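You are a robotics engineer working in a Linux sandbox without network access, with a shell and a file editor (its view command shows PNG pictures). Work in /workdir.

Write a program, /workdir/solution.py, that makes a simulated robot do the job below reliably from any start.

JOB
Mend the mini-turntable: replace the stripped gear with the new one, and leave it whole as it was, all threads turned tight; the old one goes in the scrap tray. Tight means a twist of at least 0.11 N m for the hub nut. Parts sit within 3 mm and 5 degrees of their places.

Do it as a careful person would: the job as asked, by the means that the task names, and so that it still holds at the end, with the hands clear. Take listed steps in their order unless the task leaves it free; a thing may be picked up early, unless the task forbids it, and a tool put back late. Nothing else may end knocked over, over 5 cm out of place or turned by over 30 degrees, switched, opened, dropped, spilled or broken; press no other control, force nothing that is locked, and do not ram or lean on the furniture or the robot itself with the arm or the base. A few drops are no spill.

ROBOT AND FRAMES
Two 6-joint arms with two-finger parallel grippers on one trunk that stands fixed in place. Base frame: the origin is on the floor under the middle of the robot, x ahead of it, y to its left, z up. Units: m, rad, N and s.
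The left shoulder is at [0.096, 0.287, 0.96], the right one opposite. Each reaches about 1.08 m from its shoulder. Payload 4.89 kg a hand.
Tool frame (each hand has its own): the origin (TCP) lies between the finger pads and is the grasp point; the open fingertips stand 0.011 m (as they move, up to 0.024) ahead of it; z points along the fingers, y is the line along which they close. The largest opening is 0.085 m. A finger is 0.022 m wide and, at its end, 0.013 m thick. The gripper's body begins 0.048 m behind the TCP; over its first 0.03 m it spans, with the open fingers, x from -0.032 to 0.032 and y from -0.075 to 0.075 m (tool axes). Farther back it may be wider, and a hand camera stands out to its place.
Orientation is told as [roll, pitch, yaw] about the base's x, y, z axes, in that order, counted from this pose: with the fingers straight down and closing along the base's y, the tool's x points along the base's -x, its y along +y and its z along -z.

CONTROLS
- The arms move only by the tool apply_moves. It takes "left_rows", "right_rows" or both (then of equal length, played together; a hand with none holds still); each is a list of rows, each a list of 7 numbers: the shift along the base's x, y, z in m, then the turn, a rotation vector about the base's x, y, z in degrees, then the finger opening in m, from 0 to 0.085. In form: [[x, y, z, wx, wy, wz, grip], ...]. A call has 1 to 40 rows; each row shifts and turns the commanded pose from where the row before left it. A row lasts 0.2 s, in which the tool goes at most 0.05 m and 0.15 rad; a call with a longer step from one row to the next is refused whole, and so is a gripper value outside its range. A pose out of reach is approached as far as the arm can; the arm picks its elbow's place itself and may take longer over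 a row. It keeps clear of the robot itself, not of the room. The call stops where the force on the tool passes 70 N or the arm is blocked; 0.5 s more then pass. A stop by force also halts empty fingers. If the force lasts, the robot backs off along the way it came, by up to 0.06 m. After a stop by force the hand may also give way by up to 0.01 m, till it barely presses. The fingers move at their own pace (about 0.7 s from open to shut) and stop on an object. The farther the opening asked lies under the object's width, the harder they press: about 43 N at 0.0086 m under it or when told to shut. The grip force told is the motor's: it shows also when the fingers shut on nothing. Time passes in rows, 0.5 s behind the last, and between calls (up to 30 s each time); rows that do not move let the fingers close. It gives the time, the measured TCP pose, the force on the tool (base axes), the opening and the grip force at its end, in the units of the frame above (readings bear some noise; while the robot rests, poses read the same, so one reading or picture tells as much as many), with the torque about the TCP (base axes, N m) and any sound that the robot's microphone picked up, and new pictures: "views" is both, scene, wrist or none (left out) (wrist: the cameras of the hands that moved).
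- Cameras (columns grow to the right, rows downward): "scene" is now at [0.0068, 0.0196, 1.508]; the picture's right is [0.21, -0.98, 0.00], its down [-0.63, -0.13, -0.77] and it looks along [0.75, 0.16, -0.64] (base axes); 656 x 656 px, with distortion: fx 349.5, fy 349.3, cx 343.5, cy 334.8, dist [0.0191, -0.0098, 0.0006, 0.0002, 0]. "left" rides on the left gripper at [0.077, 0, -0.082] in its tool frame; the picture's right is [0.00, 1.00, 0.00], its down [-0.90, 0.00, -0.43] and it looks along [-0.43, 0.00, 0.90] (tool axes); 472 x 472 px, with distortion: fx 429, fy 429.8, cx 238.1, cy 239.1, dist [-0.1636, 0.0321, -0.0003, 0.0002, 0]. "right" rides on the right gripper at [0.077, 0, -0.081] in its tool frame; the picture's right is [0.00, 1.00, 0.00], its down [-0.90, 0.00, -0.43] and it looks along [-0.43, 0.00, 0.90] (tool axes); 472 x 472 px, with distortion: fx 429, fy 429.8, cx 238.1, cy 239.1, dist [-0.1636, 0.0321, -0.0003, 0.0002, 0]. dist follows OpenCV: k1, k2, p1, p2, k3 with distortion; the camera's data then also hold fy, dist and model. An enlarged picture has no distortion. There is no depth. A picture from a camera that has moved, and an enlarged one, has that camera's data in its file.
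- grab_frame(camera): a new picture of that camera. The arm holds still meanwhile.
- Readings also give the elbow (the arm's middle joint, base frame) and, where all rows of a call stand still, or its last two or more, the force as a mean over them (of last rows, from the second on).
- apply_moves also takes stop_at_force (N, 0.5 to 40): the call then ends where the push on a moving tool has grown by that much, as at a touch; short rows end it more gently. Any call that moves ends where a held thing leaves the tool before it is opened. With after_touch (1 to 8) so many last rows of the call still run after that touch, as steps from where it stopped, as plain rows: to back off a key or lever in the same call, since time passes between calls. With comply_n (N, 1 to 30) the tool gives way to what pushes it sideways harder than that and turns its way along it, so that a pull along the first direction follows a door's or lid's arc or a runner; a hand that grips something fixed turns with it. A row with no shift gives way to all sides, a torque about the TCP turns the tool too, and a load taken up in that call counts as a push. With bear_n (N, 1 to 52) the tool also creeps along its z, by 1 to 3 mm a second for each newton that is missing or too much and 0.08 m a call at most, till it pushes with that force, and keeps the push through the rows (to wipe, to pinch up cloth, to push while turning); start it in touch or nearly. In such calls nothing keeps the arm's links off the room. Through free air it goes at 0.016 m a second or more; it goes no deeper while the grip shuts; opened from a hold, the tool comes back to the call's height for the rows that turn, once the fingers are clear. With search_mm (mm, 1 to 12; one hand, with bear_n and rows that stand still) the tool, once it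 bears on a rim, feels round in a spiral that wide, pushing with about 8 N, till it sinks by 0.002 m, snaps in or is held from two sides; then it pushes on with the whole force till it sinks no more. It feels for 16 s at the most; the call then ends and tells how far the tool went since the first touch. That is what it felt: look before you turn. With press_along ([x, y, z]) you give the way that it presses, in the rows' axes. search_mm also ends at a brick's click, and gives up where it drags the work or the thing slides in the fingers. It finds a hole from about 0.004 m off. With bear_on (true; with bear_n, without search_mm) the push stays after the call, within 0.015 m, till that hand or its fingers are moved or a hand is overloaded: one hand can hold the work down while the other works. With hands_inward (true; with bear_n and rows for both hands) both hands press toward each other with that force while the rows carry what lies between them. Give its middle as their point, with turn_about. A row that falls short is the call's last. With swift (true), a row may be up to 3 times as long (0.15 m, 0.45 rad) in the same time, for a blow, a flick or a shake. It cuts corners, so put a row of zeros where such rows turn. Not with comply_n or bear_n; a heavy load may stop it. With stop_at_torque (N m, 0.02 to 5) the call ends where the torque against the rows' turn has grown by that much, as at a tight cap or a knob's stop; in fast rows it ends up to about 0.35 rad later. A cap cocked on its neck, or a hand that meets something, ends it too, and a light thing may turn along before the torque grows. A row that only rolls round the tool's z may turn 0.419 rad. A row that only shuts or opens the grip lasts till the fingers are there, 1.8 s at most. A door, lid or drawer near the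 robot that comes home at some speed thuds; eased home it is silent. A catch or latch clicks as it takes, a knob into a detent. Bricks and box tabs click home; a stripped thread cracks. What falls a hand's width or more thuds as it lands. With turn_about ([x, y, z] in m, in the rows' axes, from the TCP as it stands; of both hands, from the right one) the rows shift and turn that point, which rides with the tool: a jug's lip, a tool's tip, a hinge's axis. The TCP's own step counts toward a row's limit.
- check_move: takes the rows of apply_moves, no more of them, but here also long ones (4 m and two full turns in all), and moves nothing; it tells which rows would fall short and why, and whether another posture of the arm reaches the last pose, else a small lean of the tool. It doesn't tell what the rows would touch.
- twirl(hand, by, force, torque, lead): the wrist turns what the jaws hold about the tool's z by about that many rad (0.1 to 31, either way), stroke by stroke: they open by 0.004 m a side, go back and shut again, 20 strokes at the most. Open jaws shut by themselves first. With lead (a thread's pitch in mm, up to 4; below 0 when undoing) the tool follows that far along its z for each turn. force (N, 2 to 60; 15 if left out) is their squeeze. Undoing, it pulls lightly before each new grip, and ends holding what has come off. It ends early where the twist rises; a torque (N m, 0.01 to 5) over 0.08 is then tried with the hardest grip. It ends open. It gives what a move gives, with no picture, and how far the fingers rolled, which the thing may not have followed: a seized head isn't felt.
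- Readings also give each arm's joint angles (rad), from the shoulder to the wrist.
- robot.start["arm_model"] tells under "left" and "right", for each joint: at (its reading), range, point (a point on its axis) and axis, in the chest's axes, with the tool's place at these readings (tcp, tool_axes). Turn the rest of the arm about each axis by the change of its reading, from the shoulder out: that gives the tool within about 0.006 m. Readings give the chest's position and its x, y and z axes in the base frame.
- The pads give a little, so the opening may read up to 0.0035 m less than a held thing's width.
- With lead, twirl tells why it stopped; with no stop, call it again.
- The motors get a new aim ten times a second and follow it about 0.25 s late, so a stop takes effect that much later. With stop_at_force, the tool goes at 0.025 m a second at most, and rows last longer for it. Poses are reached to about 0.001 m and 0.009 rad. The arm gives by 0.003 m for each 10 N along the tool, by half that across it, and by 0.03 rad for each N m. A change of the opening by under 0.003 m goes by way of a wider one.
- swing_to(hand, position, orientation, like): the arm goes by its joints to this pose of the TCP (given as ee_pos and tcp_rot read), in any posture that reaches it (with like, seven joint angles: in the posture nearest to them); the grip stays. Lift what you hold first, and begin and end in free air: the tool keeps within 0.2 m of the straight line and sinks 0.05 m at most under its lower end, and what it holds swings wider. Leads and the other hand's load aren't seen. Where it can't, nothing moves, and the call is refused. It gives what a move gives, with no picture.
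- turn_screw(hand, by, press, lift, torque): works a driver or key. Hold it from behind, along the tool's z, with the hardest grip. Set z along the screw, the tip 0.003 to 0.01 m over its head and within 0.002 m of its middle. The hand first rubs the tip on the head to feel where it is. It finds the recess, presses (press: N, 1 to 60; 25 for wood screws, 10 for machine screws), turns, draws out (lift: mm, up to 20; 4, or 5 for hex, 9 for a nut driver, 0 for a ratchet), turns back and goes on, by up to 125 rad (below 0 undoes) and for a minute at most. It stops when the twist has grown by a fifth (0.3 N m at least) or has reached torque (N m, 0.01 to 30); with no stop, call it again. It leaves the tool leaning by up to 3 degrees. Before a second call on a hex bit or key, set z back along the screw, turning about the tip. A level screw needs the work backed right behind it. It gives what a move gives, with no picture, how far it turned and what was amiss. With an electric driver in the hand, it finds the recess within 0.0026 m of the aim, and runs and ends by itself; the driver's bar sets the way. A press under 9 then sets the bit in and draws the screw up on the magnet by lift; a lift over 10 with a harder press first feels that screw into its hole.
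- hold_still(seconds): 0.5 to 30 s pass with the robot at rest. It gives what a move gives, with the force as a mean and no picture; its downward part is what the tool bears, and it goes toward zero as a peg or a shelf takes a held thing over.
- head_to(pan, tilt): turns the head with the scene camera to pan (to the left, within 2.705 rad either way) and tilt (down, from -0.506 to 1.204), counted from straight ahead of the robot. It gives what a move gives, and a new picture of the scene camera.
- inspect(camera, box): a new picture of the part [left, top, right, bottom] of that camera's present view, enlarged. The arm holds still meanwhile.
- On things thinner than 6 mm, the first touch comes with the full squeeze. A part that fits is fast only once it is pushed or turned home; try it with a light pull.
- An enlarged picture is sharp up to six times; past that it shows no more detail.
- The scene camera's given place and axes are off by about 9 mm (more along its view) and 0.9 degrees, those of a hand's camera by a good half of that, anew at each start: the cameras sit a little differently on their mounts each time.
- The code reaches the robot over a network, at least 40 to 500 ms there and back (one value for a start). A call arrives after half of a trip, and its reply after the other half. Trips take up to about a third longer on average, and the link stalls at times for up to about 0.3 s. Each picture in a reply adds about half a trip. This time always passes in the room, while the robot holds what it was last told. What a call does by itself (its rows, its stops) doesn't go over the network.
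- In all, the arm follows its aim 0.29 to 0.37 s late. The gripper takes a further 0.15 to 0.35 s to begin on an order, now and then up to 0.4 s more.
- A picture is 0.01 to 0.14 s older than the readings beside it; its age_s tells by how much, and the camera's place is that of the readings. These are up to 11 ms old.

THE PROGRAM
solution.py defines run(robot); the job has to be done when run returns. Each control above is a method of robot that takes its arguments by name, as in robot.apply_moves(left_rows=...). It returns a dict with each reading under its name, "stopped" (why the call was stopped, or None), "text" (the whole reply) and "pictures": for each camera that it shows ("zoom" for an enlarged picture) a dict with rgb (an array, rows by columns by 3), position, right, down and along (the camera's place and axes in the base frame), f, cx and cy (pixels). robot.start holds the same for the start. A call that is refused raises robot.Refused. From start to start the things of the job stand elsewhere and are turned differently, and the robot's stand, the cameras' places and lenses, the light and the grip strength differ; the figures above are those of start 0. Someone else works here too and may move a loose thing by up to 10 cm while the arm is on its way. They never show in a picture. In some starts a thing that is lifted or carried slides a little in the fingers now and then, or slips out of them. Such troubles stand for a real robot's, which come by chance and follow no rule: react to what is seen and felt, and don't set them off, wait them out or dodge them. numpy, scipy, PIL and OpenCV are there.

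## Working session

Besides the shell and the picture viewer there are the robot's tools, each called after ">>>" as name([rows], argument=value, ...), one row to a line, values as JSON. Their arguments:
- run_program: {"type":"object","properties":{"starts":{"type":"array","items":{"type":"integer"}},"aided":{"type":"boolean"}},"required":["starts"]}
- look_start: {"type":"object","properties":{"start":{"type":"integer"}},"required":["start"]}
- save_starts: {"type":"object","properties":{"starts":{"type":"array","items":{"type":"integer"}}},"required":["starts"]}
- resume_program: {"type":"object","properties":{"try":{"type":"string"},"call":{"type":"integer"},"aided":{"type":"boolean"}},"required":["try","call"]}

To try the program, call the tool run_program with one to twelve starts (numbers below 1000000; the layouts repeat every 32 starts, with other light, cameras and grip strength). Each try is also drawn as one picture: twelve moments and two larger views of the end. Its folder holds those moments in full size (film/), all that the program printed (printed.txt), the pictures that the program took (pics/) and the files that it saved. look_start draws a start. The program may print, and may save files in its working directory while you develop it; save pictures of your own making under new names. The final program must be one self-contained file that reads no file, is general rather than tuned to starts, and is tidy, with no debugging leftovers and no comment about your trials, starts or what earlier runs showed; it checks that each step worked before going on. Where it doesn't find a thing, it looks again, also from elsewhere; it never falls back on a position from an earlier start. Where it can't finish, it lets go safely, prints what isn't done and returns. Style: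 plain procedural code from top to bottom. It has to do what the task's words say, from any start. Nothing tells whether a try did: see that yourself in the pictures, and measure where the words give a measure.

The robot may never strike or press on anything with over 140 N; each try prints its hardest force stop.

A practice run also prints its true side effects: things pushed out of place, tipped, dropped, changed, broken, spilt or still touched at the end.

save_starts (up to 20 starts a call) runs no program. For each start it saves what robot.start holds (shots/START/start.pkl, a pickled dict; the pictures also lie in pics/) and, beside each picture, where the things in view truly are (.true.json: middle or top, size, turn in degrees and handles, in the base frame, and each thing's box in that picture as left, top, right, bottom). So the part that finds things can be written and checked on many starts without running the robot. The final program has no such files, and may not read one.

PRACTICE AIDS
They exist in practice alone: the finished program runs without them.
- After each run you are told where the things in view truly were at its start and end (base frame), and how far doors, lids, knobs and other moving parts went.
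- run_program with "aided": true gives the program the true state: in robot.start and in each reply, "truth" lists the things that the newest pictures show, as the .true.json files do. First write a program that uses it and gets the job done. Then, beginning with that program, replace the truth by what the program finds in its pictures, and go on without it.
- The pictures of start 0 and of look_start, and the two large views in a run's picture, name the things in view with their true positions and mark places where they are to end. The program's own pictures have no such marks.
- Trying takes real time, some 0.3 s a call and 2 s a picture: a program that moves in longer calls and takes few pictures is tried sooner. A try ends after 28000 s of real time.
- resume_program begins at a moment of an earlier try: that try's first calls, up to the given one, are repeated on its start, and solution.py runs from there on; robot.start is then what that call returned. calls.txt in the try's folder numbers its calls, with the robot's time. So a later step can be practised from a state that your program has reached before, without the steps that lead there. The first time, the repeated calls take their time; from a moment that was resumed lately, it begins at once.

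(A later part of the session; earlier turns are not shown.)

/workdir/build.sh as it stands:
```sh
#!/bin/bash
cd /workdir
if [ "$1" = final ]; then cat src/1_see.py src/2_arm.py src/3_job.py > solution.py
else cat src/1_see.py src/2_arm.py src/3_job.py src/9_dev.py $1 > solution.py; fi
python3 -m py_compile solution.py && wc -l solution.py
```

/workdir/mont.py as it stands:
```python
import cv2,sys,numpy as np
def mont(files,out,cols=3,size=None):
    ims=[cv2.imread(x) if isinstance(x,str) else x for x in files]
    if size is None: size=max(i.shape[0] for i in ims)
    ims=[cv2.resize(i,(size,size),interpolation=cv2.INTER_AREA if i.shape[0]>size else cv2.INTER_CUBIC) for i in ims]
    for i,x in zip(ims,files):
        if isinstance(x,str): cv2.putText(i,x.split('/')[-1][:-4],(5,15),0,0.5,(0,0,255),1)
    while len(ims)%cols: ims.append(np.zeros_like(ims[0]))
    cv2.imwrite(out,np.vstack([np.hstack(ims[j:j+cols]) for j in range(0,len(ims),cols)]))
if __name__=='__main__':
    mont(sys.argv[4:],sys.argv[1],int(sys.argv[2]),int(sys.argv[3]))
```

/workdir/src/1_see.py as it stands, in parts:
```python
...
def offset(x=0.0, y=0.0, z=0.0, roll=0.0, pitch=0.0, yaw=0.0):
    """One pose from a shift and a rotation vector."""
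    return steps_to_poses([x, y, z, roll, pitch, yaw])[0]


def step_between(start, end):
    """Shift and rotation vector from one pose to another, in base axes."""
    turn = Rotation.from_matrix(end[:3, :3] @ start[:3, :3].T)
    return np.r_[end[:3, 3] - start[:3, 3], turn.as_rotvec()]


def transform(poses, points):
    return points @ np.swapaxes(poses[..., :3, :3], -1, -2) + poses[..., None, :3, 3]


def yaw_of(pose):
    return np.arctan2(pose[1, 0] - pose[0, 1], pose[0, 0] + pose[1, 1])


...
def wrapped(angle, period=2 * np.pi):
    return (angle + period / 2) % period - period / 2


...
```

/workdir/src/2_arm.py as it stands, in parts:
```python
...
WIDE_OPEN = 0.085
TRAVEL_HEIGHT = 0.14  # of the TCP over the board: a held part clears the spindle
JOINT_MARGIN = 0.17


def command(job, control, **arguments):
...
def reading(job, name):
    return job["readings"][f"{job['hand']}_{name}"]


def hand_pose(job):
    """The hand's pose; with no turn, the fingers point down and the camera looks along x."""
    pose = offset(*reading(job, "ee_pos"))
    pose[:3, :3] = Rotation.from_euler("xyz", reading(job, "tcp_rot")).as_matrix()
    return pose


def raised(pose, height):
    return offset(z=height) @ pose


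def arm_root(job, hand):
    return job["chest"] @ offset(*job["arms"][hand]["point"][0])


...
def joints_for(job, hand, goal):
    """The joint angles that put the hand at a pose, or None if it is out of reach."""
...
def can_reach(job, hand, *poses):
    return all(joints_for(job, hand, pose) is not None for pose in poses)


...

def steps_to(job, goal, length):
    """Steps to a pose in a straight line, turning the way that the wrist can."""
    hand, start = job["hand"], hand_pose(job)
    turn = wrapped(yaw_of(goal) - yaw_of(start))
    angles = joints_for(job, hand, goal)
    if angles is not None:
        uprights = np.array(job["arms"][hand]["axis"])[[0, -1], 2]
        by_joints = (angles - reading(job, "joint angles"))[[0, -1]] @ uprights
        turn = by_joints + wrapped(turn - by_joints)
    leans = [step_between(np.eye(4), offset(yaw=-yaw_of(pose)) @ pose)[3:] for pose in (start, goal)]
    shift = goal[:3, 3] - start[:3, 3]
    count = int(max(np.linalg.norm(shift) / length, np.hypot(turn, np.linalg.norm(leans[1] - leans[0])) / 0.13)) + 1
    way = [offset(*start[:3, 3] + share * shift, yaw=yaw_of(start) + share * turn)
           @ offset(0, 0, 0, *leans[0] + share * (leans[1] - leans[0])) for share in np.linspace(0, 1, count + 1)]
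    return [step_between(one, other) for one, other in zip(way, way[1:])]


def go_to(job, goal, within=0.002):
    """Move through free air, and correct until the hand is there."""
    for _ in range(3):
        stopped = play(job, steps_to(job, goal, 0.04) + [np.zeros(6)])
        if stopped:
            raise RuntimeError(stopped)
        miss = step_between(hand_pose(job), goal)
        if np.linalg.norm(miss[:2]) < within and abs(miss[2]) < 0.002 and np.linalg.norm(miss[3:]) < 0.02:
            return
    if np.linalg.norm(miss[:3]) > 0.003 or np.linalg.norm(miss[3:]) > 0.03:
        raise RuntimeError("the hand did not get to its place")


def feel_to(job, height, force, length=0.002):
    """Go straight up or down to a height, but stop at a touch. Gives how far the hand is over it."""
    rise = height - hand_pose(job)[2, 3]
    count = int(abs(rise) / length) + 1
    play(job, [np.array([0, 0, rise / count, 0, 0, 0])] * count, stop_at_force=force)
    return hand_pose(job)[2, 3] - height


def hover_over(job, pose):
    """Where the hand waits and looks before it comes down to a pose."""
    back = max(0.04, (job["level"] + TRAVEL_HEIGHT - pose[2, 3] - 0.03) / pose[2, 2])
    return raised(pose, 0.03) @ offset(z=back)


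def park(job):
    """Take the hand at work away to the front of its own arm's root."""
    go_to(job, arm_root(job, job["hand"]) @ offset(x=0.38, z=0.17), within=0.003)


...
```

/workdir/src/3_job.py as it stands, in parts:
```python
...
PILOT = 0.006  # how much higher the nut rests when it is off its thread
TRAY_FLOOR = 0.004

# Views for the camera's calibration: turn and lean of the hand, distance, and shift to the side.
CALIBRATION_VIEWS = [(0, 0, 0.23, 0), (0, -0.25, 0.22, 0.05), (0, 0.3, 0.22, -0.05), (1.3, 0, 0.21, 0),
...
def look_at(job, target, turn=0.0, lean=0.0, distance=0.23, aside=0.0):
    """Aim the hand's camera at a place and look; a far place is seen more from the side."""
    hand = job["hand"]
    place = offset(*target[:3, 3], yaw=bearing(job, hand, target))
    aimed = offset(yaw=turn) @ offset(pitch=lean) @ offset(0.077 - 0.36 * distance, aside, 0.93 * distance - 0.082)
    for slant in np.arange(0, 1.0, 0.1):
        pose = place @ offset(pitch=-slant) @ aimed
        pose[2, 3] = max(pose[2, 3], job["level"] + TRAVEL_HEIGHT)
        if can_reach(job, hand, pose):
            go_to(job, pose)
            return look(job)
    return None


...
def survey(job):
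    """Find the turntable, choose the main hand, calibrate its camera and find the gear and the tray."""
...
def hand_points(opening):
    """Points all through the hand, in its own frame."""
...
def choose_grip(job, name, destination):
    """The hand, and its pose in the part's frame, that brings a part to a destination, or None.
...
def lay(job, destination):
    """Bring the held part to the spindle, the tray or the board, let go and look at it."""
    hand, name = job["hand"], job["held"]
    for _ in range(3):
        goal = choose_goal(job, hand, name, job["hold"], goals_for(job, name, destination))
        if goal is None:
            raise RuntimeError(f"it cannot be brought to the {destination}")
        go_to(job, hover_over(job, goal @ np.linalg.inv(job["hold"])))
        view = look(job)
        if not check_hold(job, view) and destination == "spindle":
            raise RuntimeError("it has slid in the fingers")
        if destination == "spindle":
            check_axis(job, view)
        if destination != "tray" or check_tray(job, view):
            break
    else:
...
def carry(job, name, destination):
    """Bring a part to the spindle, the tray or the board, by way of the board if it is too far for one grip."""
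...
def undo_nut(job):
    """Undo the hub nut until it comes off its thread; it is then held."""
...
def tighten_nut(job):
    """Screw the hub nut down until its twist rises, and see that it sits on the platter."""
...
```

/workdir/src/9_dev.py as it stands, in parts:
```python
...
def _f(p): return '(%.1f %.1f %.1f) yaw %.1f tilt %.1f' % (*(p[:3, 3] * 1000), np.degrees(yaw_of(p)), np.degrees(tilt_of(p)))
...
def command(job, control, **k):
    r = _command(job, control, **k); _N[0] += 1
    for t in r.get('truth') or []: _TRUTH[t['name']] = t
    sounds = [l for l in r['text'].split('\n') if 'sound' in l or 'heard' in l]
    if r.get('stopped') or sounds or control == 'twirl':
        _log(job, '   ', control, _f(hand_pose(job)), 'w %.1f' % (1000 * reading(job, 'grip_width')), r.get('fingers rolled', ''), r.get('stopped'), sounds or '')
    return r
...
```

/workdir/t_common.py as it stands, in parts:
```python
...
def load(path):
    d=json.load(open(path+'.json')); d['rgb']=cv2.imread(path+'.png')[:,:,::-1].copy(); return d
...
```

```bash
cd /workdir && cat t_plan.py; cat t_common.py; python3 -c "
import pickle,numpy as np
s=pickle.load(open('shots/0/start.pkl','rb'))
for h in ('left','right'):
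    print(h); 
    for k,v in s['arm_model'][h].items(): print(' ',k,v)
"
```

```text
from t_common import *
exec(open('src/2_arm.py').read()); exec(open('src/3_job.py').read())
class R: pass
for i in range(32):
    r=R(); r.start=pickle.load(open(f'shots/{i}/start.pkl','rb')); T={}
    for c in ('scene','left','right'):
        for t in json.load(open(f'shots/{i}/pics/000_{c}.true.json'))['things']: T[t['name']]=t
    P=lambda n,z=0.765:offset(*(T[n].get('centre') or T[n].get('top'))[:2],z,yaw=np.radians(T[n]['yaw']))
    job=new_job(r); f=P('mini-turntable platter'); th=job['things']; t0=time.time()
    job['main']=min(HANDS,key=lambda h:apart(arm_root(job,h),f))
    th.update(frame=f,base=f.copy(),tray=P('scrap tray')); th['new gear']=P('gear'); th.update({n:raised(f,SEATS[n]) for n in STACK})
    job['homes']={n:f for n in SEATS}
    out=[]
    def sim(n,d):
        for k in range(3):
            stop=d; c=choose_grip(job,n,d)
            if c is None: stop='board'; c=choose_grip(job,n,stop)
            if c is None: out.append(f'{n}: FAIL'); return
            g=choose_goal(job,c[0],n,np.linalg.inv(c[1]),goals_for(job,n,stop))
            if 'gear' in n or tilt_of(c[1])>0: out.append('%s>%s %s %.2f h%d room%d'%(n[:3],stop[:4],c[0][0],step_between(np.eye(4),offset(yaw=-yaw_of(c[1]))@c[1])[4],np.degrees(yaw_of(th[n]@c[1])),1000*room_at(job,n,th[n],th[n]@c[1])))
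            th[n]=g
            if stop==d: return
        out.append(f'{n}: LOOP')
    for n in STACK[:4]: sim(n,'board')
    if i==0: print({n:np.round((np.linalg.inv(f)@th[n])[:2,3],3) for n in STACK})
    sim('old gear','tray')
    for n in ('new gear','bridge','ring','platter','nut'): sim(n,'spindle')
    print(i,' | '.join(out),'%.0fs'%(time.time()-t0),[can_reach(job,h,arm_root(job,h)@offset(x=.38,z=.17)) for h in HANDS])
import json,time,glob,pickle,sys,os
exec(open('/workdir/src/1_see.py').read())
from mont import mont
def load(path):
    d=json.load(open(path+'.json')); d['rgb']=cv2.imread(path+'.png')[:,:,::-1].copy(); return d
par=json.load(open('/workdir/par0.json')); M0=offset(*[par[k] for k in ('tx','ty','tz','rx','ry','rz')])
def tool_of(pic,off=(0.077,0,-0.082)):
    R=np.array([pic['right'],pic['down'],pic['along']]).T
    C=np.array([[0,1,0],[-0.9019,0,-0.4319],[-0.4319,0,0.9019]]).T
    T=np.eye(4); T[:3,:3]=R@C.T; T[:3,3]=np.array(pic['position'])-T[:3,:3]@off; return T
def hview(path,opening=0.085,mount=M0):
    pic=load(path); v=make_view(pic,mount); T=tool_of(pic)@np.diag([-1.,1,-1,1]); v['tool']=T
    return covered(v,[transform(T,s) for s in finger_solids(opening)])
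def show(v,items,z=2,text=''):
    im=np.uint8(v['smooth'][:,:,::-1]*(0.65+0.35*v['clear'][...,None])); im[...,2]+=np.uint8(30*(1-v['clear']))
    im=cv2.resize(im,None,fx=z,fy=z,interpolation=cv2.INTER_CUBIC)
    for sh,pose in items:
        e=open_edges(v,sh,pose)
        if not len(e): continue
        px,al,ok=trace(v,e,pose[None])
        for q in px[0][ok[0]]: cv2.circle(im,tuple(np.round(((q+.5)*z-.5)*16).astype(int)),24,(255,0,255),-1,cv2.LINE_AA,4)
    cv2.putText(im,text,(5,25),0,0.8,(0,0,255),2)
    return im
def fmt(p): return '(%.1f %.1f %.1f) yaw %.1f tilt %.1f'%(*(p[:3,3]*1000),np.degrees(yaw_of(p)),np.degrees(tilt_of(p)))
left
  at [-0.26512, 0.04119, 0.0, 1.73974, 1.78111, 1.5708, -0.26529]
  range [[-2.96706, 2.96706], [-1.65806, 1.95477], [0.0, 0.0], [0.03491, 2.86234], [-1.15192, 4.76475], [-2.96706, 2.96706], [-3.05433, 3.05433]]
  point [[0.06, 0.42, 0.0], [0.0962, 0.2868, 0.0], [0.0962, 0.2868, 0.0], [0.0788, 0.4178, 0.4246], [0.4487, 0.5183, 0.3428], [0.482, 0.3957, 0.3428], [0.5785, 0.4219, 0.2428]]
  axis [[0.0, 0.0, -1.0], [-0.2619, 0.9651, 0.0], [0.0, 0.0, 0.0], [-0.2619, 0.9651, 0.0], [0.2619, -0.9651, 0.0], [0.9651, 0.2619, 0.0001], [-0.0001, 0.0, 1.0]]
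  slides [False, False, False, False, False, False, False]
  tcp [0.5785, 0.4219, 0.1008]
  tool_axes [[-1.0, 0.0002, -0.0001], [0.0002, 1.0, 0.0], [0.0001, 0.0, -1.0]]
right
  at [0.50562, 0.12846, 0.0, 1.49767, 1.62682, 1.57097, 0.50562]
  range [[-2.96706, 2.96706], [-1.65806, 1.95477], [0.0, 0.0], [0.03491, 2.86234], [-1.15192, 4.76475], [-2.96706, 2.96706], [-3.05433, 3.05433]]
  point [[0.06, -0.42, 0.0], [-0.0068, -0.2993, 0.0], [-0.0068, -0.2993, 0.0], [0.1042, -0.3875, 0.4215], [0.4466, -0.1979, 0.3999], [0.3851, -0.0868, 0.3999], [0.4727, -0.0384, 0.2999]]
  axis [[0.0, 0.0, 1.0], [-0.4844, 0.8748, 0.0], [0.0, 0.0, 0.0], [-0.4844, 0.8748, 0.0], [0.4844, -0.8748, 0.0], [-0.8748, -0.4844, -0.0008], [0.0008, 0.0003, -1.0]]
  slides [False, False, False, False, False, False, False]
  tcp [0.4728, -0.0383, 0.1579]
  tool_axes [[-1.0, 0.0, -0.0008], [0.0, 1.0, 0.0003], [0.0008, 0.0003, -1.0]]
```

```bash
cd /workdir && d=runs/015* && grep -n "" $d/printed.txt | sed -n 55,90p | cut -c1-330
```

```text
55:new gear: the hand did not get to its place; trying again
56:Not done: the hand is held down
57:Traceback (most recent call last):
58:  File "solution.py", line 1111, in carry
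59:    if not come_down_on(job, name, grip):
60:           ~~~~~~~~~~~~^^^^^^^^^^^^^^^^^
61:  File "solution.py", line 942, in come_down_on
62:    go_to(job, hover_over(job, job["things"][name] @ grip))
63:    ~~~~~^^^^^^^^^^^^^^^^^^^^^^^^^^^^^^^^^^^^^^^^^^^^^^^^^^
64:  File "solution.py", line 557, in go_to
65:    raise RuntimeError("the hand did not get to its place")
66:RuntimeError: the hand did not get to its place
67:
68:During handling of the above exception, another exception occurred:
69:
70:Traceback (most recent call last):
71:  File "solution.py", line 1214, in run
72:    mend(job)
73:    ~~~~^^^^^
74:  File "solution.py", line 1207, in mend
75:    carry(job, name, "spindle")
76:    ~~~~~^^^^^^^^^^^^^^^^^^^^^^
77:  File "solution.py", line 1244, in w
78:    r = fn(*a, **k)
79:  File "solution.py", line 1118, in carry
80:    let_go(job)
81:    ~~~~~~^^^^^
82:  File "solution.py", line 1078, in let_go
83:    lift(job)
84:    ~~~~^^^^^
85:  File "solution.py", line 972, in lift
86:    raise RuntimeError("the hand is held down")
87:RuntimeError: the hand is held down
88:
89:During handling of the above exception, another exception occurred:
90:
```

```bash
cd /workdir && cat > r_probe.py <<'EOF'

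import pickle
STATE = pickle.loads(%STATE%)
def run(robot):
    job = dict(STATE, robot=robot, readings=dict(robot.start))
    command(job, 'hold_still', seconds=0.5)
    print(job['readings']['text'])
    print('pose', _f(hand_pose(job)), reading(job, 'joint angles'), joints_for(job, 'left', hand_pose(job)))
    hand, grip = choose_grip(job, 'new gear', 'spindle')
    goal = hover_over(job, job['things']['new gear'] @ grip)
    print(hand, _f(goal), joints_for(job, hand, goal))
    steps = steps_to(job, goal, 0.04)
    print(np.round(steps, 3))
    rows = [[float(v) for v in (*s[:3], *np.degrees(s[3:]), 0.04)] for s in steps]
    print(robot.check_move(left_rows=rows)['text'])
    for s in steps:
        r = command(job, 'apply_moves', left_rows=[[float(v) for v in (*s[:3], *np.degrees(s[3:]), 0.04)]])
        print(_f(hand_pose(job)), reading(job, 'joint angles'), r['stopped'])
    print(r['text'])
EOF
cat > mkresume.py <<'EOF'
import sys
tail=open(sys.argv[1]).read().replace('%STATE%', repr(open(sys.argv[2],'rb').read()))
open('/workdir/_tail.py','w').write(tail)
EOF
python3 mkresume.py r_probe.py runs/015*/state_127_new_gear_spindle.pkl && ./build.sh _tail.py; ls runs
```

```text
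1290 solution.py
002_start1
004_start0
005_start0
006_start0
007_start0
008_start0
009_start0
010_start0
011_start0
012_start0
013_start0
014_start0
015_start0
```

>>> resume_program(try="015_start0", call=127, aided=true)

```text
start 0: the program ran to its end; ended at 412 s after 20 calls; force stops 0; side effects: none; picture: runs/016_start0/film.png
truly, at the start (base frame, m): gear middle [0.873, 0.115, 0.781], turned 114.0 degrees; mini-turntable platter middle [0.796, 0.265, 0.826], turned -45.0 degrees; hub nut middle [0.796, 0.265, 0.844], turned -45.0 degrees; scrap tray top [0.99, 0.07, 0.769], turned -45.0 degrees; mini-turntable base middle [0.796, 0.265, 0.807], turned -45.0 degrees; repair board middle [0.781, 0.251, 0.756], turned -45.0 degrees; yellow painting t-shirt middle [0.664, 0.759, 0.784]
truly, at the end (base frame, m): gear middle [0.873, 0.115, 0.781], turned 114.0 degrees; gear bridge middle [0.654, 0.5, 0.768], turned -44.0 degrees; stripped gear middle [0.991, 0.072, 0.785], turned 167.0 degrees; scrap tray top [0.99, 0.07, 0.769], turned -45.0 degrees; scrap tray middle [0.99, 0.07, 0.776], turned -45.0 degrees; mini-turntable base middle [0.795, 0.265, 0.807], turned -45.0 degrees; repair board middle [0.781, 0.251, 0.756], turned -45.0 degrees; turntable leaflet middle [1.135, 0.344, 0.873], turned -58.0 degrees
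es the last pose)
(953.2 65.5 905.4) yaw -155.9 tilt 23.6 [0.302, 1.197, 0.0, 0.426, 1.953, 1.824, -2.463] None
(948.1 68.5 905.9) yaw -149.1 tilt 22.3 [0.304, 1.22, 0.0, 0.36, 1.866, 1.843, -2.337] None
(943.4 70.7 906.1) yaw -141.9 tilt 20.7 [0.307, 1.278, 0.0, 0.223, 1.728, 1.854, -2.203] None
(937.9 74.5 905.8) yaw -134.9 tilt 19.5 [0.305, 1.328, 0.0, 0.106, 1.614, 1.859, -2.075] None
(936.9 75.3 905.9) yaw -133.9 tilt 19.5 [0.305, 1.328, 0.0, 0.103, 1.609, 1.862, -2.058] None
(933.2 77.8 904.8) yaw -130.4 tilt 18.7 [0.304, 1.351, 0.0, 0.051, 1.557, 1.859, -1.997] None
(926.1 81.6 904.7) yaw -123.3 tilt 17.5 [0.3, 1.337, 0.0, 0.068, 1.527, 1.852, -1.869] None
(926.0 81.4 904.9) yaw -123.3 tilt 17.5 [0.3, 1.339, 0.0, 0.063, 1.524, 1.852, -1.869] None
(920.5 84.6 904.5) yaw -116.6 tilt 16.3 [0.297, 1.354, 0.0, 0.019, 1.468, 1.841, -1.751] None
(914.7 87.7 904.6) yaw -109.2 tilt 15.0 [0.29, 1.339, 0.0, 0.044, 1.449, 1.822, -1.625] None
(914.5 88.1 904.4) yaw -109.2 tilt 14.9 [0.29, 1.339, 0.0, 0.044, 1.447, 1.824, -1.623] None
(910.0 90.7 904.9) yaw -102.3 tilt 13.8 [0.284, 1.302, 0.0, 0.11, 1.461, 1.808, -1.504] None
(905.4 93.8 905.0) yaw -94.8 tilt 12.7 [0.278, 1.274, 0.0, 0.159, 1.466, 1.791, -1.379] None
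(900.5 97.0 904.1) yaw -87.6 tilt 11.4 [0.271, 1.241, 0.0, 0.222, 1.482, 1.77, -1.26] None
(895.5 100.1 904.1) yaw -80.5 tilt 10.7 [0.265, 1.196, 0.0, 0.312, 1.524, 1.758, -1.141] None
(891.2 103.1 904.6) yaw -73.3 tilt 9.8 [0.26, 1.175, 0.0, 0.349, 1.529, 1.742, -1.019] None
(886.6 105.8 905.0) yaw -66.4 tilt 9.2 [0.255, 1.136, 0.0, 0.422, 1.566, 1.731, -0.904] None
(881.6 108.3 904.3) yaw -59.0 tilt 8.7 [0.251, 1.1, 0.0, 0.499, 1.611, 1.723, -0.78] None
clock: 412.0
left_ee_pos: [0.8816, 0.1083, 0.9043]
left_tcp_rot: [0.117, 0.098, -1.024]
left_wrist_force: [0.5, -0.4, 0.5]
left_torque: [0.01, 0.01, 0.0]
left_grip_width: 0.0398
left_finger_force: 0.1
left_joint angles: [0.251, 1.1, 0.0, 0.499, 1.611, 1.723, -0.78]
left_elbow: [0.4241, 0.3173, 1.1525]
right_ee_pos: [0.4388, -0.4211, 1.1286]
right_tcp_rot: [0.0, -0.002, 0.0]
right_wrist_force: [0.2, 0.3, -0.4]
right_torque: [0.01, -0.02, -0.01]
right_grip_width: 0.0857
right_finger_force: 0.0
right_joint angles: [-0.365, -0.33, 0.0, 1.878, 1.55, 1.571, -0.365]
right_elbow: [-0.0667, -0.3674, 1.3607]
left joints allow a turn about the tool's z of: [2.269, -3.84]
chest position: [-0.0001, -0.0001, 0.96]
chest axes: [[1.0, 0.0, 0.0001], [0.0, 1.0, 0.0], [-0.0001, 0.0, 1.0]]
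head pan, tilt: [0.208, 0.7]
```

```bash
cd /workdir && head -60 runs/016_start0/printed.txt | cut -c1-400; sed -n 30,55p runs/015_start0/printed.txt | cut -c1-250
```

```text
clock: 394.3
left_ee_pos: [0.9576, 0.0623, 0.9049]
left_tcp_rot: [0.024, 0.435, -2.841]
left_wrist_force: [-0.1, 0.0, 0.3]
left_mean force: [-0.01, -0.17, -0.17]
left_torque: [-0.03, 0.01, -0.01]
left_grip_width: 0.0398
left_finger_force: 0.1
left_joint angles: [0.295, 1.175, 0.0, 0.49, 2.044, 1.789, -2.595]
left_elbow: [0.4334, 0.302, 1.1268]
right_ee_pos: [0.4389, -0.4211, 1.1286]
right_tcp_rot: [0.0, 0.0, 0.0]
right_wrist_force: [0.9, -0.4, -0.3]
right_mean force: [-0.17, -0.07, -0.1]
right_torque: [0.01, 0.0, 0.01]
right_grip_width: 0.0857
right_finger_force: 0.1
right_joint angles: [-0.365, -0.33, 0.0, 1.878, 1.55, 1.571, -0.365]
right_elbow: [-0.0667, -0.3674, 1.3607]
chest position: [-0.0, -0.0001, 0.96]
chest axes: [[1.0, 0.0, 0.0], [0.0, 1.0, 0.0], [0.0, 0.0, 1.0]]
head pan, tilt: [0.208, 0.7]
pose (957.6 62.3 904.9) yaw -163.1 tilt 25.0 [0.295, 1.175, 0.0, 0.49, 2.044, 1.789, -2.595] [ 0.29424271  1.17267582  0.          0.49403201  2.04698755  1.78886909
 -2.59395146]
left (872.6 114.5 905.0) yaw -35.8 tilt 0.0 [ 0.20421854  1.04062226  0.          0.60112636  1.64183531  1.57082581
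 -0.41958752]
[[-0.005  0.003  0.    -0.007  0.023  0.123]
 [-0.005  0.003  0.    -0.01   0.022  0.123]
 [-0.005  0.003  0.    -0.013  0.021  0.123]
 [-0.005  0.003  0.    -0.015  0.019  0.123]
 [-0.005  0.003  0.    -0.017  0.017  0.123]
 [-0.005  0.003  0.    -0.019  0.015  0.123]
 [-0.005  0.003  0.    -0.021  0.012  0.123]
 [-0.005  0.003  0.    -0.022  0.009  0.123]
 [-0.005  0.003  0.    -0.023  0.007  0.123]
 [-0.005  0.003  0.    -0.024  0.004  0.123]
 [-0.005  0.003  0.    -0.024  0.001  0.123]
 [-0.005  0.003  0.    -0.024 -0.002  0.123]
 [-0.005  0.003  0.    -0.024 -0.005  0.123]
 [-0.005  0.003  0.    -0.023 -0.008  0.123]
 [-0.005  0.003  0.    -0.022 -0.011  0.123]
 [-0.005  0.003  0.    -0.02  -0.013  0.123]
 [-0.005  0.003  0.    -0.018 -0.016  0.123]
 [-0.005  0.003  0.    -0.016 -0.018  0.123]]
left hand would fall short: row 5, 6, 8 (row 5: joint 3 at its end (1 is at the shoulder); short by 0.004 m and 0.105 rad; another posture of the arm reaches the last pose)
(953.2 65.5 905.4) yaw -155.9 tilt 23.6 [0.302, 1.197, 0.0, 0.426, 1.953, 1.824, -2.463] None
(948.1 68.5 905.9) yaw -149.1 tilt 22.3 [0.304, 1.22, 0.0, 0.36, 1.866, 1.843, -2.337] None
(943.4 70.7 906.1) yaw -141.9 tilt 20.7 [0.307, 1.278, 0.0, 0.223, 1.728, 1.854, -2.203] None
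(937.9 74.5 905.8) yaw -134.9 tilt 19.5 [0.305, 1.328, 0.0, 0.106, 1.614, 1.859, -2.075] None
(936.9 75.3 905.9) yaw -133.9 tilt 19.5 [0.305, 1.328, 0.0, 0.103, 1.609, 1.862, -2.058] None
(933.2 77.8 904.8) yaw -130.4 tilt 18.7 [0.304, 1.351, 0.0, 0.051, 1.557, 1.859, -1.997] None
(926.1 81.6 904.7) yaw -123.3 tilt 17.5 [0.3, 1.337, 0.0, 0.068, 1.527, 1.852, -1.869] None
(926.0 81.4 904.9) yaw -123.3 tilt 17.5 [0.3, 1.339, 0.0, 0.063, 1.524, 1.852, -1.869] None
(920.5 84.6 904.5) yaw -116.6 tilt 16.3 [0.297, 1.354, 0.0, 0.019, 1.468, 1.841, -1.751] None
(914.7 87.7 904.6) yaw -109.2 tilt 15.0 [0.29, 1.339, 0.0, 0.044, 1.449, 1.822, -1.625] None
(914.5 88.1 904.4) yaw -109.2 tilt 14.9 [0.29, 1.339, 0.0, 0.044, 1.447, 1.824, -1.623] None
(910.0 90.7 904.9) yaw -102.3 tilt 13.8 [0.284, 1.302, 0.0, 0.11, 1.461, 1.808, -1.504] None
(905.4 93.8 905.0) yaw -94.8 tilt 12.7 [0.278, 1.274, 0.0, 0.159, 1.466, 1.791, -1.379] None
(900.5 97.0 904.1) yaw -87.6 tilt 11.4 [0.271, 1.241, 0.0, 0.222, 1.482, 1.77, -1.26] None
(895.5 100.1 904.1) yaw -80.5 tilt 10.7 [0.265, 1.196, 0.0, 0.312, 1.524, 1.758, -1.141] None
[73 308s]   release (729.4 402.1 765.4) yaw -45.3 tilt 0.1 [0.0, -1.1, 0.3]
[77 312s]   confirm ring True (729.1 402.1 765.0) yaw -45.3 tilt 0.0 q[0.87]  TRUE [0.73, 0.403] foot 0.765 yaw -46.0 tilt 0
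[77 312s] CARRY bridge board
[79 315s]   confirm bridge True (794.8 263.5 801.0) yaw -45.1 tilt 0.0 q[0.91]  TRUE [0.795, 0.264] foot 0.801 yaw -45.0 tilt 0
[82 321s]   shut left (795.2 264.1 822.7) yaw -44.7 tilt 0.6 w 54.1 42.7
[86 328s]   hold was (-0.1 0.0 -21.7) yaw 0.0 tilt 0.0
[86 328s]   hold True (-0.2 -1.0 -21.7) yaw -0.0 tilt 0.0 q[0.81, 0.82] => (653.6 497.2 883.2) yaw -45.3 tilt 0.1  TRUE [0.654, 0.498] foot 0.882 yaw -46.0 tilt 1
[89 335s]     apply_moves (655.5 499.6 787.4) yaw -45.3 tilt 0.2 w 54.1  stopped in row 4 (left hand): the force on the tool changed by as much as was asked; the commanded pose now lies on the row's line, as far along as the tool got 
[89 335s]   release (654.7 499.0 765.7) yaw -45.3 tilt 0.2 [-1.5, 0.2, 0.0]
[93 339s]   confirm bridge True (654.8 499.2 765.0) yaw -45.5 tilt 0.0 q[0.8]  TRUE [0.655, 0.5] foot 0.765 yaw -46.0 tilt 0
[93 339s] CARRY old gear tray
[95 343s]   confirm old gear True (794.4 263.9 790.0) yaw -47.1 tilt 0.0 q[0.47]  TRUE [0.794, 0.263] foot 0.79 yaw -47.0 tilt 0
[99 349s]   shut left (794.6 264.4 825.3) yaw -17.3 tilt 0.2 w 20.1 42.8
[103 356s]   hold was (-0.1 0.0 -35.3) yaw -30.0 tilt 0.0
[103 356s]   hold True (0.8 -0.8 -35.3) yaw -30.0 tilt 0.0 q[0.64, 0.65] => (702.3 172.7 868.9) yaw -45.2 tilt 0.4  TRUE [0.702, 0.172] foot 0.869 yaw -45.0 tilt 1
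[106 362s]   release (704.3 172.6 765.0) yaw -45.2 tilt 0.3 [1.0, 1.2, 3.3]
[110 366s]   confirm old gear True (703.7 172.7 765.0) yaw -45.0 tilt 0.0 q[0.63]  TRUE [0.703, 0.172] foot 0.765 yaw -45.0 tilt 0
[112 372s]   confirm old gear True (703.5 172.8 765.0) yaw -45.2 tilt 0.0 q[0.63]  TRUE [0.703, 0.172] foot 0.765 yaw -45.0 tilt 0
[116 378s]   shut left (709.1 171.5 804.0) yaw -15.1 tilt 22.5 w 20.1 42.9
[120 387s]   hold was (9.6 0.0 -38.2) yaw -30.0 tilt 22.9
[120 387s]   hold False (10.8 0.7 -37.7) yaw -30.0 tilt 22.9 q[0.66, 0.68] => (960.1 61.4 866.7) yaw 164.9 tilt 0.0  TRUE [0.961, 0.064] foot 0.866 yaw 165.0 tilt 0
[120 387s]   tray True (990.6 69.7 765.0) yaw -45.2 tilt 0.0 q[0.86]  TRUE [0.99, 0.07] foot 0.765 yaw -45.0 tilt 0
[123 393s]   release (990.9 69.9 769.0) yaw 164.8 tilt 0.1 [0.0, 0.1, 4.0]
[127 397s]   confirm old gear True (990.5 70.2 769.0) yaw 164.9 tilt 0.0 q[0.67]  TRUE [0.991, 0.072] foot 0.769 yaw 165.0 tilt 0
[127 397s] CARRY new gear spindle
new gear: the hand did not get to its place; trying again
```

```bash
cd /workdir && python3 - <<'EOF'
import re
s=open('src/2_arm.py').read()
old=s[s.index('def steps_to(job, goal, length):'):s.index('def go_to(job')]
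new='''def way_to(job, goal, length):
    """The poses along a straight line to a pose, turning the way that the wrist can."""
    hand, start = job["hand"], hand_pose(job)
    turn = wrapped(yaw_of(goal) - yaw_of(start))
    angles = joints_for(job, hand, goal)
    if angles is not None:
        uprights = np.array(job["arms"][hand]["axis"])[[0, -1], 2]
        by_joints = (angles - reading(job, "joint angles"))[[0, -1]] @ uprights
        turn = by_joints + wrapped(turn - by_joints)
    first, last = (step_between(np.eye(4), offset(yaw=-yaw_of(pose)) @ pose)[3:] for pose in (start, goal))
    shift = goal[:3, 3] - start[:3, 3]
    count = int(max(np.linalg.norm(shift) / length, np.hypot(turn, np.linalg.norm(last - first)) / 0.13)) + 1
    return [offset(*start[:3, 3] + share * shift, yaw=yaw_of(start) + share * turn)
            @ offset(0, 0, 0, *first + share * (last - first)) for share in np.linspace(0, 1, count + 1)]


def steps_to(job, goal, length):
    way = way_to(job, goal, length)
    return [step_between(one, other) for one, other in zip(way, way[1:])]


'''
s=s.replace(old,new)
s=s.replace('''def feel_to(job''','''def travel_to(job, goal):
    """Move high over the board. Where the hand cannot turn at arm's length, it is drawn in first."""
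    hand = job["hand"]
    if not can_reach(job, hand, *way_to(job, goal, 0.04)[1:]):
        for pose in (hand_pose(job), goal):
            outward = pose[:2, 3] - arm_root(job, hand)[:2, 3]
            go_to(job, offset(*outward * min(0, EASY_REACH / np.linalg.norm(outward) - 1)) @ pose, within=0.003)
    go_to(job, goal)


def feel_to(job''')
s=s.replace('''JOINT_MARGIN = 0.17
''','''JOINT_MARGIN = 0.17
EASY_REACH = 0.68  # from the arm's root: there the hand can lean to any side
''')
s=s.replace('''    go_to(job, arm_root(job, job["hand"]) @ offset(x=0.38, z=0.17), within=0.003)''','''    travel_to(job, arm_root(job, job["hand"]) @ offset(x=0.38, z=0.17))''')
open('src/2_arm.py','w').write(s)
s=open('src/3_job.py').read()
s=s.replace('''        pose[2, 3] = max(pose[2, 3], job["level"] + TRAVEL_HEIGHT)
        if can_reach(job, hand, pose):
            go_to(job, pose)''','''        lowest = transform(pose, hand_points(WIDE_OPEN))[:, 2].min()
        pose = raised(pose, max(0, job["level"] + TRAVEL_HEIGHT - 0.012 - lowest))
        if can_reach(job, hand, pose):
            travel_to(job, pose)''')
s=s.replace('''    go_to(job, hover_over(job, job["things"][name] @ grip))''','''    travel_to(job, hover_over(job, job["things"][name] @ grip))''')
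s=s.replace('''        go_to(job, hover_over(job, goal @ np.linalg.inv(job["hold"])))''','''        travel_to(job, hover_over(job, goal @ np.linalg.inv(job["hold"])))''')
open('src/3_job.py','w').write(s)
EOF
cat > r_tail.py <<'EOF'

import pickle
STATE = pickle.loads(%STATE%)
def new_job(robot):
    return dict(STATE, robot=robot, readings=dict(robot.start))
def mend(job):
    job["homes"]["new gear"] = job["homes"]["old gear"]
    for name in ("new gear", "bridge", "ring", "platter", "nut"):
        carry(job, name, "spindle")
    tighten_nut(job)
EOF
python3 mkresume.py r_tail.py runs/015*/state_127_new_gear_spindle.pkl && ./build.sh _tail.py
```

```text
1297 solution.py
```

>>> resume_program(try="015_start0", call=127, aided=true)

```text
start 0: the program ran to its end; ended at 734 s after 104 calls; force stops 0; side effects: none; picture: runs/017_start0/film.png
truly, at the start (base frame, m): gear middle [0.873, 0.115, 0.781], turned 114.0 degrees; mini-turntable platter middle [0.796, 0.265, 0.826], turned -45.0 degrees; hub nut middle [0.796, 0.265, 0.844], turned -45.0 degrees; scrap tray top [0.99, 0.07, 0.769], turned -45.0 degrees; mini-turntable base middle [0.796, 0.265, 0.807], turned -45.0 degrees; repair board middle [0.781, 0.251, 0.756], turned -45.0 degrees; yellow painting t-shirt middle [0.664, 0.759, 0.784]
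truly, at the end (base frame, m): mini-turntable platter middle [0.795, 0.265, 0.826], turned -46.0 degrees; hub nut middle [0.795, 0.265, 0.844], turned -31.0 degrees; stripped gear middle [0.991, 0.072, 0.785], turned 167.0 degrees; scrap tray top [0.99, 0.07, 0.769], turned -45.0 degrees
w -45.1 tilt 0.0 q[0.93]  TRUE [0.563, 0.388] foot 0.765 yaw -46.0 tilt 0
[63 507s]   shut left (563.5 387.0 795.1) yaw -15.1 tilt 0.1 w 40.4 42.5
[67 512s]   hold was (-0.6 0.0 -30.1) yaw -30.0 tilt 0.0
[67 512s]   hold True (-0.9 -0.9 -30.1) yaw -30.0 tilt 0.0 q[0.89, 0.9] => (793.9 262.2 884.1) yaw -45.1 tilt 0.1  TRUE [0.795, 0.263] foot 0.884 yaw -46.0 tilt 0
[67 512s]   axis (794.9 263.9 765.0) yaw -45.2 tilt 0.0 q[]  TRUE [0.796, 0.265] foot 0.765 yaw -45.0 tilt 0
[70 522s]     apply_moves (795.8 264.9 845.1) yaw -15.1 tilt 0.2 w 40.4  stopped in row 21 (left hand): the force on the tool changed by as much as was asked; the commanded pose now lies on the row's line, as far along as the tool got 
[70 522s]   release (794.7 264.2 815.0) yaw -45.1 tilt 0.2 [-0.9, -0.7, -0.4]
[74 526s]   confirm platter True (794.9 264.2 814.8) yaw -45.1 tilt 0.0 q[0.9]  TRUE [0.796, 0.265] foot 0.815 yaw -46.0 tilt 0
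[74 526s] CARRY nut spindle
[76 528s]   confirm nut True (662.3 326.5 765.0) yaw -45.4 tilt 0.0 q[0.91]  TRUE [0.663, 0.327] foot 0.765 yaw 167.0 tilt 0
[79 533s]   shut left (663.1 326.9 791.6) yaw -15.5 tilt 0.3 w 23.9 42.6
[83 542s]   hold was (-0.6 0.0 -26.6) yaw -30.0 tilt 0.0
[83 542s]   hold True (-0.3 1.1 -26.6) yaw -30.0 tilt 0.0 q[0.87, 0.9] => (794.4 262.1 913.0) yaw 117.2 tilt 0.1  TRUE [0.795, 0.263] foot 0.913 yaw -31.0 tilt 1
[83 542s]   axis (794.9 264.2 765.0) yaw -45.2 tilt 0.0 q[0.87]  TRUE [0.796, 0.265] foot 0.765 yaw -45.0 tilt 0
[86 548s]     apply_moves (795.3 264.8 870.0) yaw 147.1 tilt 0.0 w 23.9  stopped in row 7 (left hand): the force on the tool changed by as much as was asked; the commanded pose now lies on the row's line, as far along as the tool got 
[86 548s]   release (795.0 263.7 843.4) yaw 117.1 tilt 0.0 [1.1, 0.8, 0.1]
[90 552s]   confirm nut True (792.0 265.5 837.0) yaw 117.1 tilt 0.0 q[0.81]  TRUE [0.795, 0.265] foot 0.843 yaw -30.0 tilt 0
[90 552s] TIGHTEN
[92 557s]   confirm nut True (795.1 264.0 842.5) yaw 117.1 tilt 0.0 q[0.9]  TRUE [0.795, 0.265] foot 0.843 yaw -30.0 tilt 0
[96 616s]     twirl (795.9 264.9 867.1) yaw -93.9 tilt 0.6 w 35.1 13.998 None 
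[98 673s]     twirl (795.1 264.7 866.2) yaw -94.1 tilt 0.6 w 35.5 13.998 None 
[100 727s]     twirl (795.5 264.7 864.4) yaw 21.2 tilt 0.6 w 35.5 9.756 the twist at the wrist rose to the torque asked for 
[103 730s]   confirm nut True (794.6 264.1 837.0) yaw 117.1 tilt 0.0 q[0.88]  TRUE [0.795, 0.265] foot 0.837 yaw -31.0 tilt 0
Done.
real 329 s, cpu 15 s, calls 104
```

```bash
cd /workdir && cut -c1-200 runs/017_start0/printed.txt | head -45
```

```text
[0 393s] CARRY new gear spindle
[4 402s]   confirm new gear True (872.5 114.5 765.0) yaw -66.1 tilt 0.0 q[0.69]  TRUE [0.873, 0.115] foot 0.765 yaw 114.0 tilt 0
[9 410s]   shut left (871.7 114.0 800.6) yaw -36.2 tilt 0.3 w 20.1 43.1
[13 417s]   hold was (0.5 0.0 -35.6) yaw -30.0 tilt 0.0
[13 417s]   hold True (0.4 -0.7 -35.6) yaw -30.0 tilt 0.0 q[0.67, 0.67] => (796.0 263.6 868.6) yaw -47.3 tilt 0.4  TRUE [0.797, 0.264] foot 0.868 yaw 133.0 tilt 1
[13 417s]   axis (794.9 263.9 765.0) yaw -45.2 tilt 0.0 q[0.92]  TRUE [0.795, 0.265] foot 0.765 yaw -45.0 tilt 0
[16 428s]     apply_moves (794.7 264.7 830.2) yaw -16.8 tilt 0.4 w 20.1  stopped in row 32 (left hand): the force on the tool changed by as much as was asked; the commanded pose now lies on the row's 
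[18 431s]     apply_moves (795.1 264.4 825.5) yaw -14.2 tilt 0.2 w 20.1  stopped in row 4 (left hand): the force on the tool changed by as much as was asked; the commanded pose now lies on the row's l
[18 431s]   release (795.2 263.5 790.0) yaw -44.2 tilt 0.2 [1.1, 0.1, 0.1]
[22 435s]   confirm new gear True (795.2 263.5 790.0) yaw -44.2 tilt 0.0 q[0.6]  TRUE [0.796, 0.264] foot 0.79 yaw 136.0 tilt 0
[22 435s] CARRY bridge spindle
[24 438s]   confirm bridge True (653.6 499.6 765.0) yaw -43.8 tilt 0.0 q[0.78]  TRUE [0.654, 0.5] foot 0.765 yaw -44.0 tilt 0
[28 446s]   shut left (654.1 500.0 787.4) yaw -44.0 tilt 0.3 w 54.1 42.2
[32 452s]   hold was (-0.2 0.0 -22.4) yaw 0.0 tilt 0.0
[32 452s]   hold True (-0.0 -0.7 -22.4) yaw -0.0 tilt 0.0 q[0.87, 0.94] => (794.8 263.5 882.4) yaw -44.9 tilt 0.3  TRUE [0.796, 0.264] foot 0.882 yaw -45.0 tilt 1
[32 452s]   axis (794.8 264.0 765.0) yaw -45.2 tilt 0.0 q[0.84]  TRUE [0.796, 0.265] foot 0.765 yaw -45.0 tilt 0
[36 464s]     apply_moves (795.7 265.0 823.6) yaw -45.0 tilt 0.3 w 54.1  stopped in row 28 (left hand): the force on the tool changed by as much as was asked; the commanded pose now lies on the row's 
[36 464s]   release (795.2 264.6 801.2) yaw -45.0 tilt 0.3 [-0.4, -0.3, 0.8]
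[40 468s]   confirm bridge True (794.8 264.1 801.0) yaw -45.0 tilt 0.0 q[0.92]  TRUE [0.795, 0.265] foot 0.801 yaw -45.0 tilt 0
[40 468s] CARRY ring spindle
[42 471s]   confirm ring True (729.4 402.7 765.0) yaw -45.3 tilt 0.0 q[0.88]  TRUE [0.73, 0.403] foot 0.765 yaw -46.0 tilt 0
[45 477s]   shut left (729.4 402.8 786.0) yaw -15.1 tilt 0.2 w 53.1 42.7
[49 482s]   hold was (-0.0 0.0 -21.0) yaw -30.0 tilt 0.0
[49 482s]   hold True (0.1 -0.8 -21.0) yaw -30.0 tilt 0.0 q[0.75, 0.82] => (795.0 262.1 884.3) yaw -45.1 tilt 0.3  TRUE [0.795, 0.263] foot 0.884 yaw -46.0 tilt 0
[49 482s]   axis (794.9 263.9 765.0) yaw -45.2 tilt 0.0 q[0.92]  TRUE [0.796, 0.265] foot 0.765 yaw -45.0 tilt 0
[53 493s]     apply_moves (794.7 265.8 828.0) yaw -14.9 tilt 0.5 w 53.1  stopped in row 24 (left hand): the force on the tool changed by as much as was asked; the commanded pose now lies on the row's 
[53 493s]   release (794.5 264.9 807.0) yaw -44.9 tilt 0.5 [0.8, 0.0, 1.0]
[57 497s]   confirm ring True (794.8 264.9 807.0) yaw -44.9 tilt 0.0 q[0.8]  TRUE [0.795, 0.266] foot 0.807 yaw -46.0 tilt 0
[57 497s] CARRY platter spindle
[59 499s]   confirm platter True (562.8 387.0 765.0) yaw -45.1 tilt 0.0 q[0.93]  TRUE [0.563, 0.388] foot 0.765 yaw -46.0 tilt 0
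[63 507s]   shut left (563.5 387.0 795.1) yaw -15.1 tilt 0.1 w 40.4 42.5
[67 512s]   hold was (-0.6 0.0 -30.1) yaw -30.0 tilt 0.0
[67 512s]   hold True (-0.9 -0.9 -30.1) yaw -30.0 tilt 0.0 q[0.89, 0.9] => (793.9 262.2 884.1) yaw -45.1 tilt 0.1  TRUE [0.795, 0.263] foot 0.884 yaw -46.0 tilt 0
[67 512s]   axis (794.9 263.9 765.0) yaw -45.2 tilt 0.0 q[]  TRUE [0.796, 0.265] foot 0.765 yaw -45.0 tilt 0
[70 522s]     apply_moves (795.8 264.9 845.1) yaw -15.1 tilt 0.2 w 40.4  stopped in row 21 (left hand): the force on the tool changed by as much as was asked; the commanded pose now lies on the row's 
[70 522s]   release (794.7 264.2 815.0) yaw -45.1 tilt 0.2 [-0.9, -0.7, -0.4]
[74 526s]   confirm platter True (794.9 264.2 814.8) yaw -45.1 tilt 0.0 q[0.9]  TRUE [0.796, 0.265] foot 0.815 yaw -46.0 tilt 0
[74 526s] CARRY nut spindle
[76 528s]   confirm nut True (662.3 326.5 765.0) yaw -45.4 tilt 0.0 q[0.91]  TRUE [0.663, 0.327] foot 0.765 yaw 167.0 tilt 0
[79 533s]   shut left (663.1 326.9 791.6) yaw -15.5 tilt 0.3 w 23.9 42.6
[83 542s]   hold was (-0.6 0.0 -26.6) yaw -30.0 tilt 0.0
[83 542s]   hold True (-0.3 1.1 -26.6) yaw -30.0 tilt 0.0 q[0.87, 0.9] => (794.4 262.1 913.0) yaw 117.2 tilt 0.1  TRUE [0.795, 0.263] foot 0.913 yaw -31.0 tilt 1
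[83 542s]   axis (794.9 264.2 765.0) yaw -45.2 tilt 0.0 q[0.87]  TRUE [0.796, 0.265] foot 0.765 yaw -45.0 tilt 0
[86 548s]     apply_moves (795.3 264.8 870.0) yaw 147.1 tilt 0.0 w 23.9  stopped in row 7 (left hand): the force on the tool changed by as much as was asked; the commanded pose now lies on the row's l
[86 548s]   release (795.0 263.7 843.4) yaw 117.1 tilt 0.0 [1.1, 0.8, 0.1]
```

View /workdir/runs/017_start0/film.png

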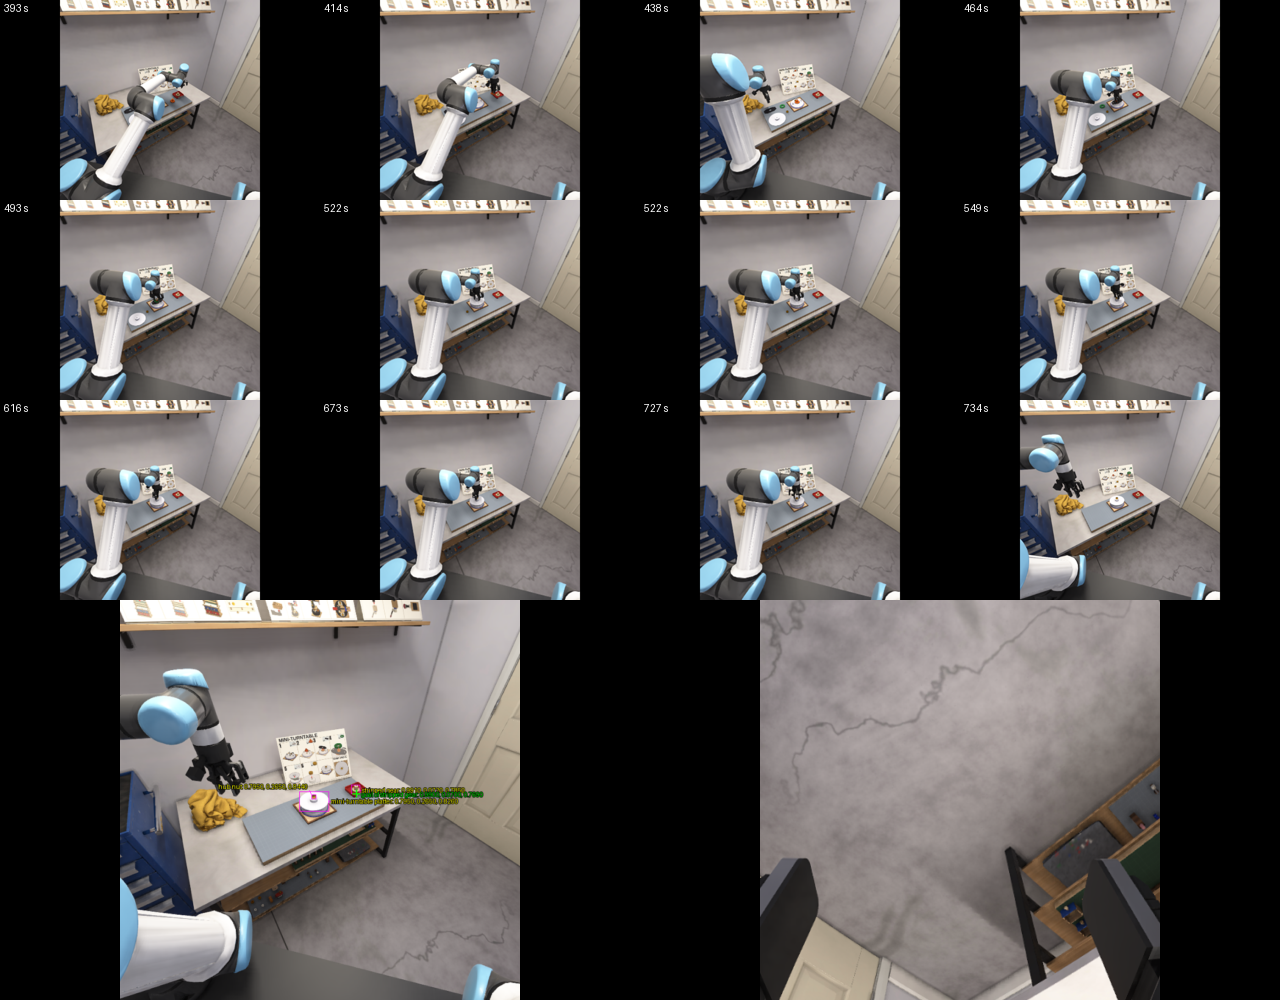

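```bash
cd /workdir && python3 - <<'EOF'
s=open('src/3_job.py').read()
old=s[s.index('def mend(job):'):]
new='''def mend(job):
    things, homes = job["things"], job["homes"]
    survey(job)
    homes["nut"] = things["nut"]
    undo_nut(job)
    for name in ("nut", "platter", "ring", "bridge"):
        carry(job, name, "board")
    carry(job, "old gear", "tray")

    # The new gear's teeth go in line with the frame, and the platter's socket follows the gear's hub.
    old_turn = yaw_of(homes["old gear"])
    homes["new gear"] = offset(yaw=old_turn - wrapped(old_turn - yaw_of(things["frame"]), TOOTH))
    carry(job, "new gear", "spindle")
    homes["platter"] = homes["platter"] @ offset(yaw=wrapped(yaw_of(things["new gear"]) - old_turn, np.pi / 3))
    for name in ("bridge", "ring", "platter", "nut"):
        carry(job, name, "spindle")
    tighten_nut(job)


def run(robot):
    job = new_job(robot)
    for step in (mend, let_go, park):
        try:
            step(job)
        except (RuntimeError, robot.Refused) as trouble:
            print("Not done:", trouble)
'''
s=s.replace(old,new)
s=s.replace('''TRAY_FLOOR = 0.004
''','''TRAY_FLOOR = 0.004
TOOTH = np.radians(15)
''')
open('src/3_job.py','w').write(s)
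EOF
./build.sh
```

```text
1293 solution.py
```

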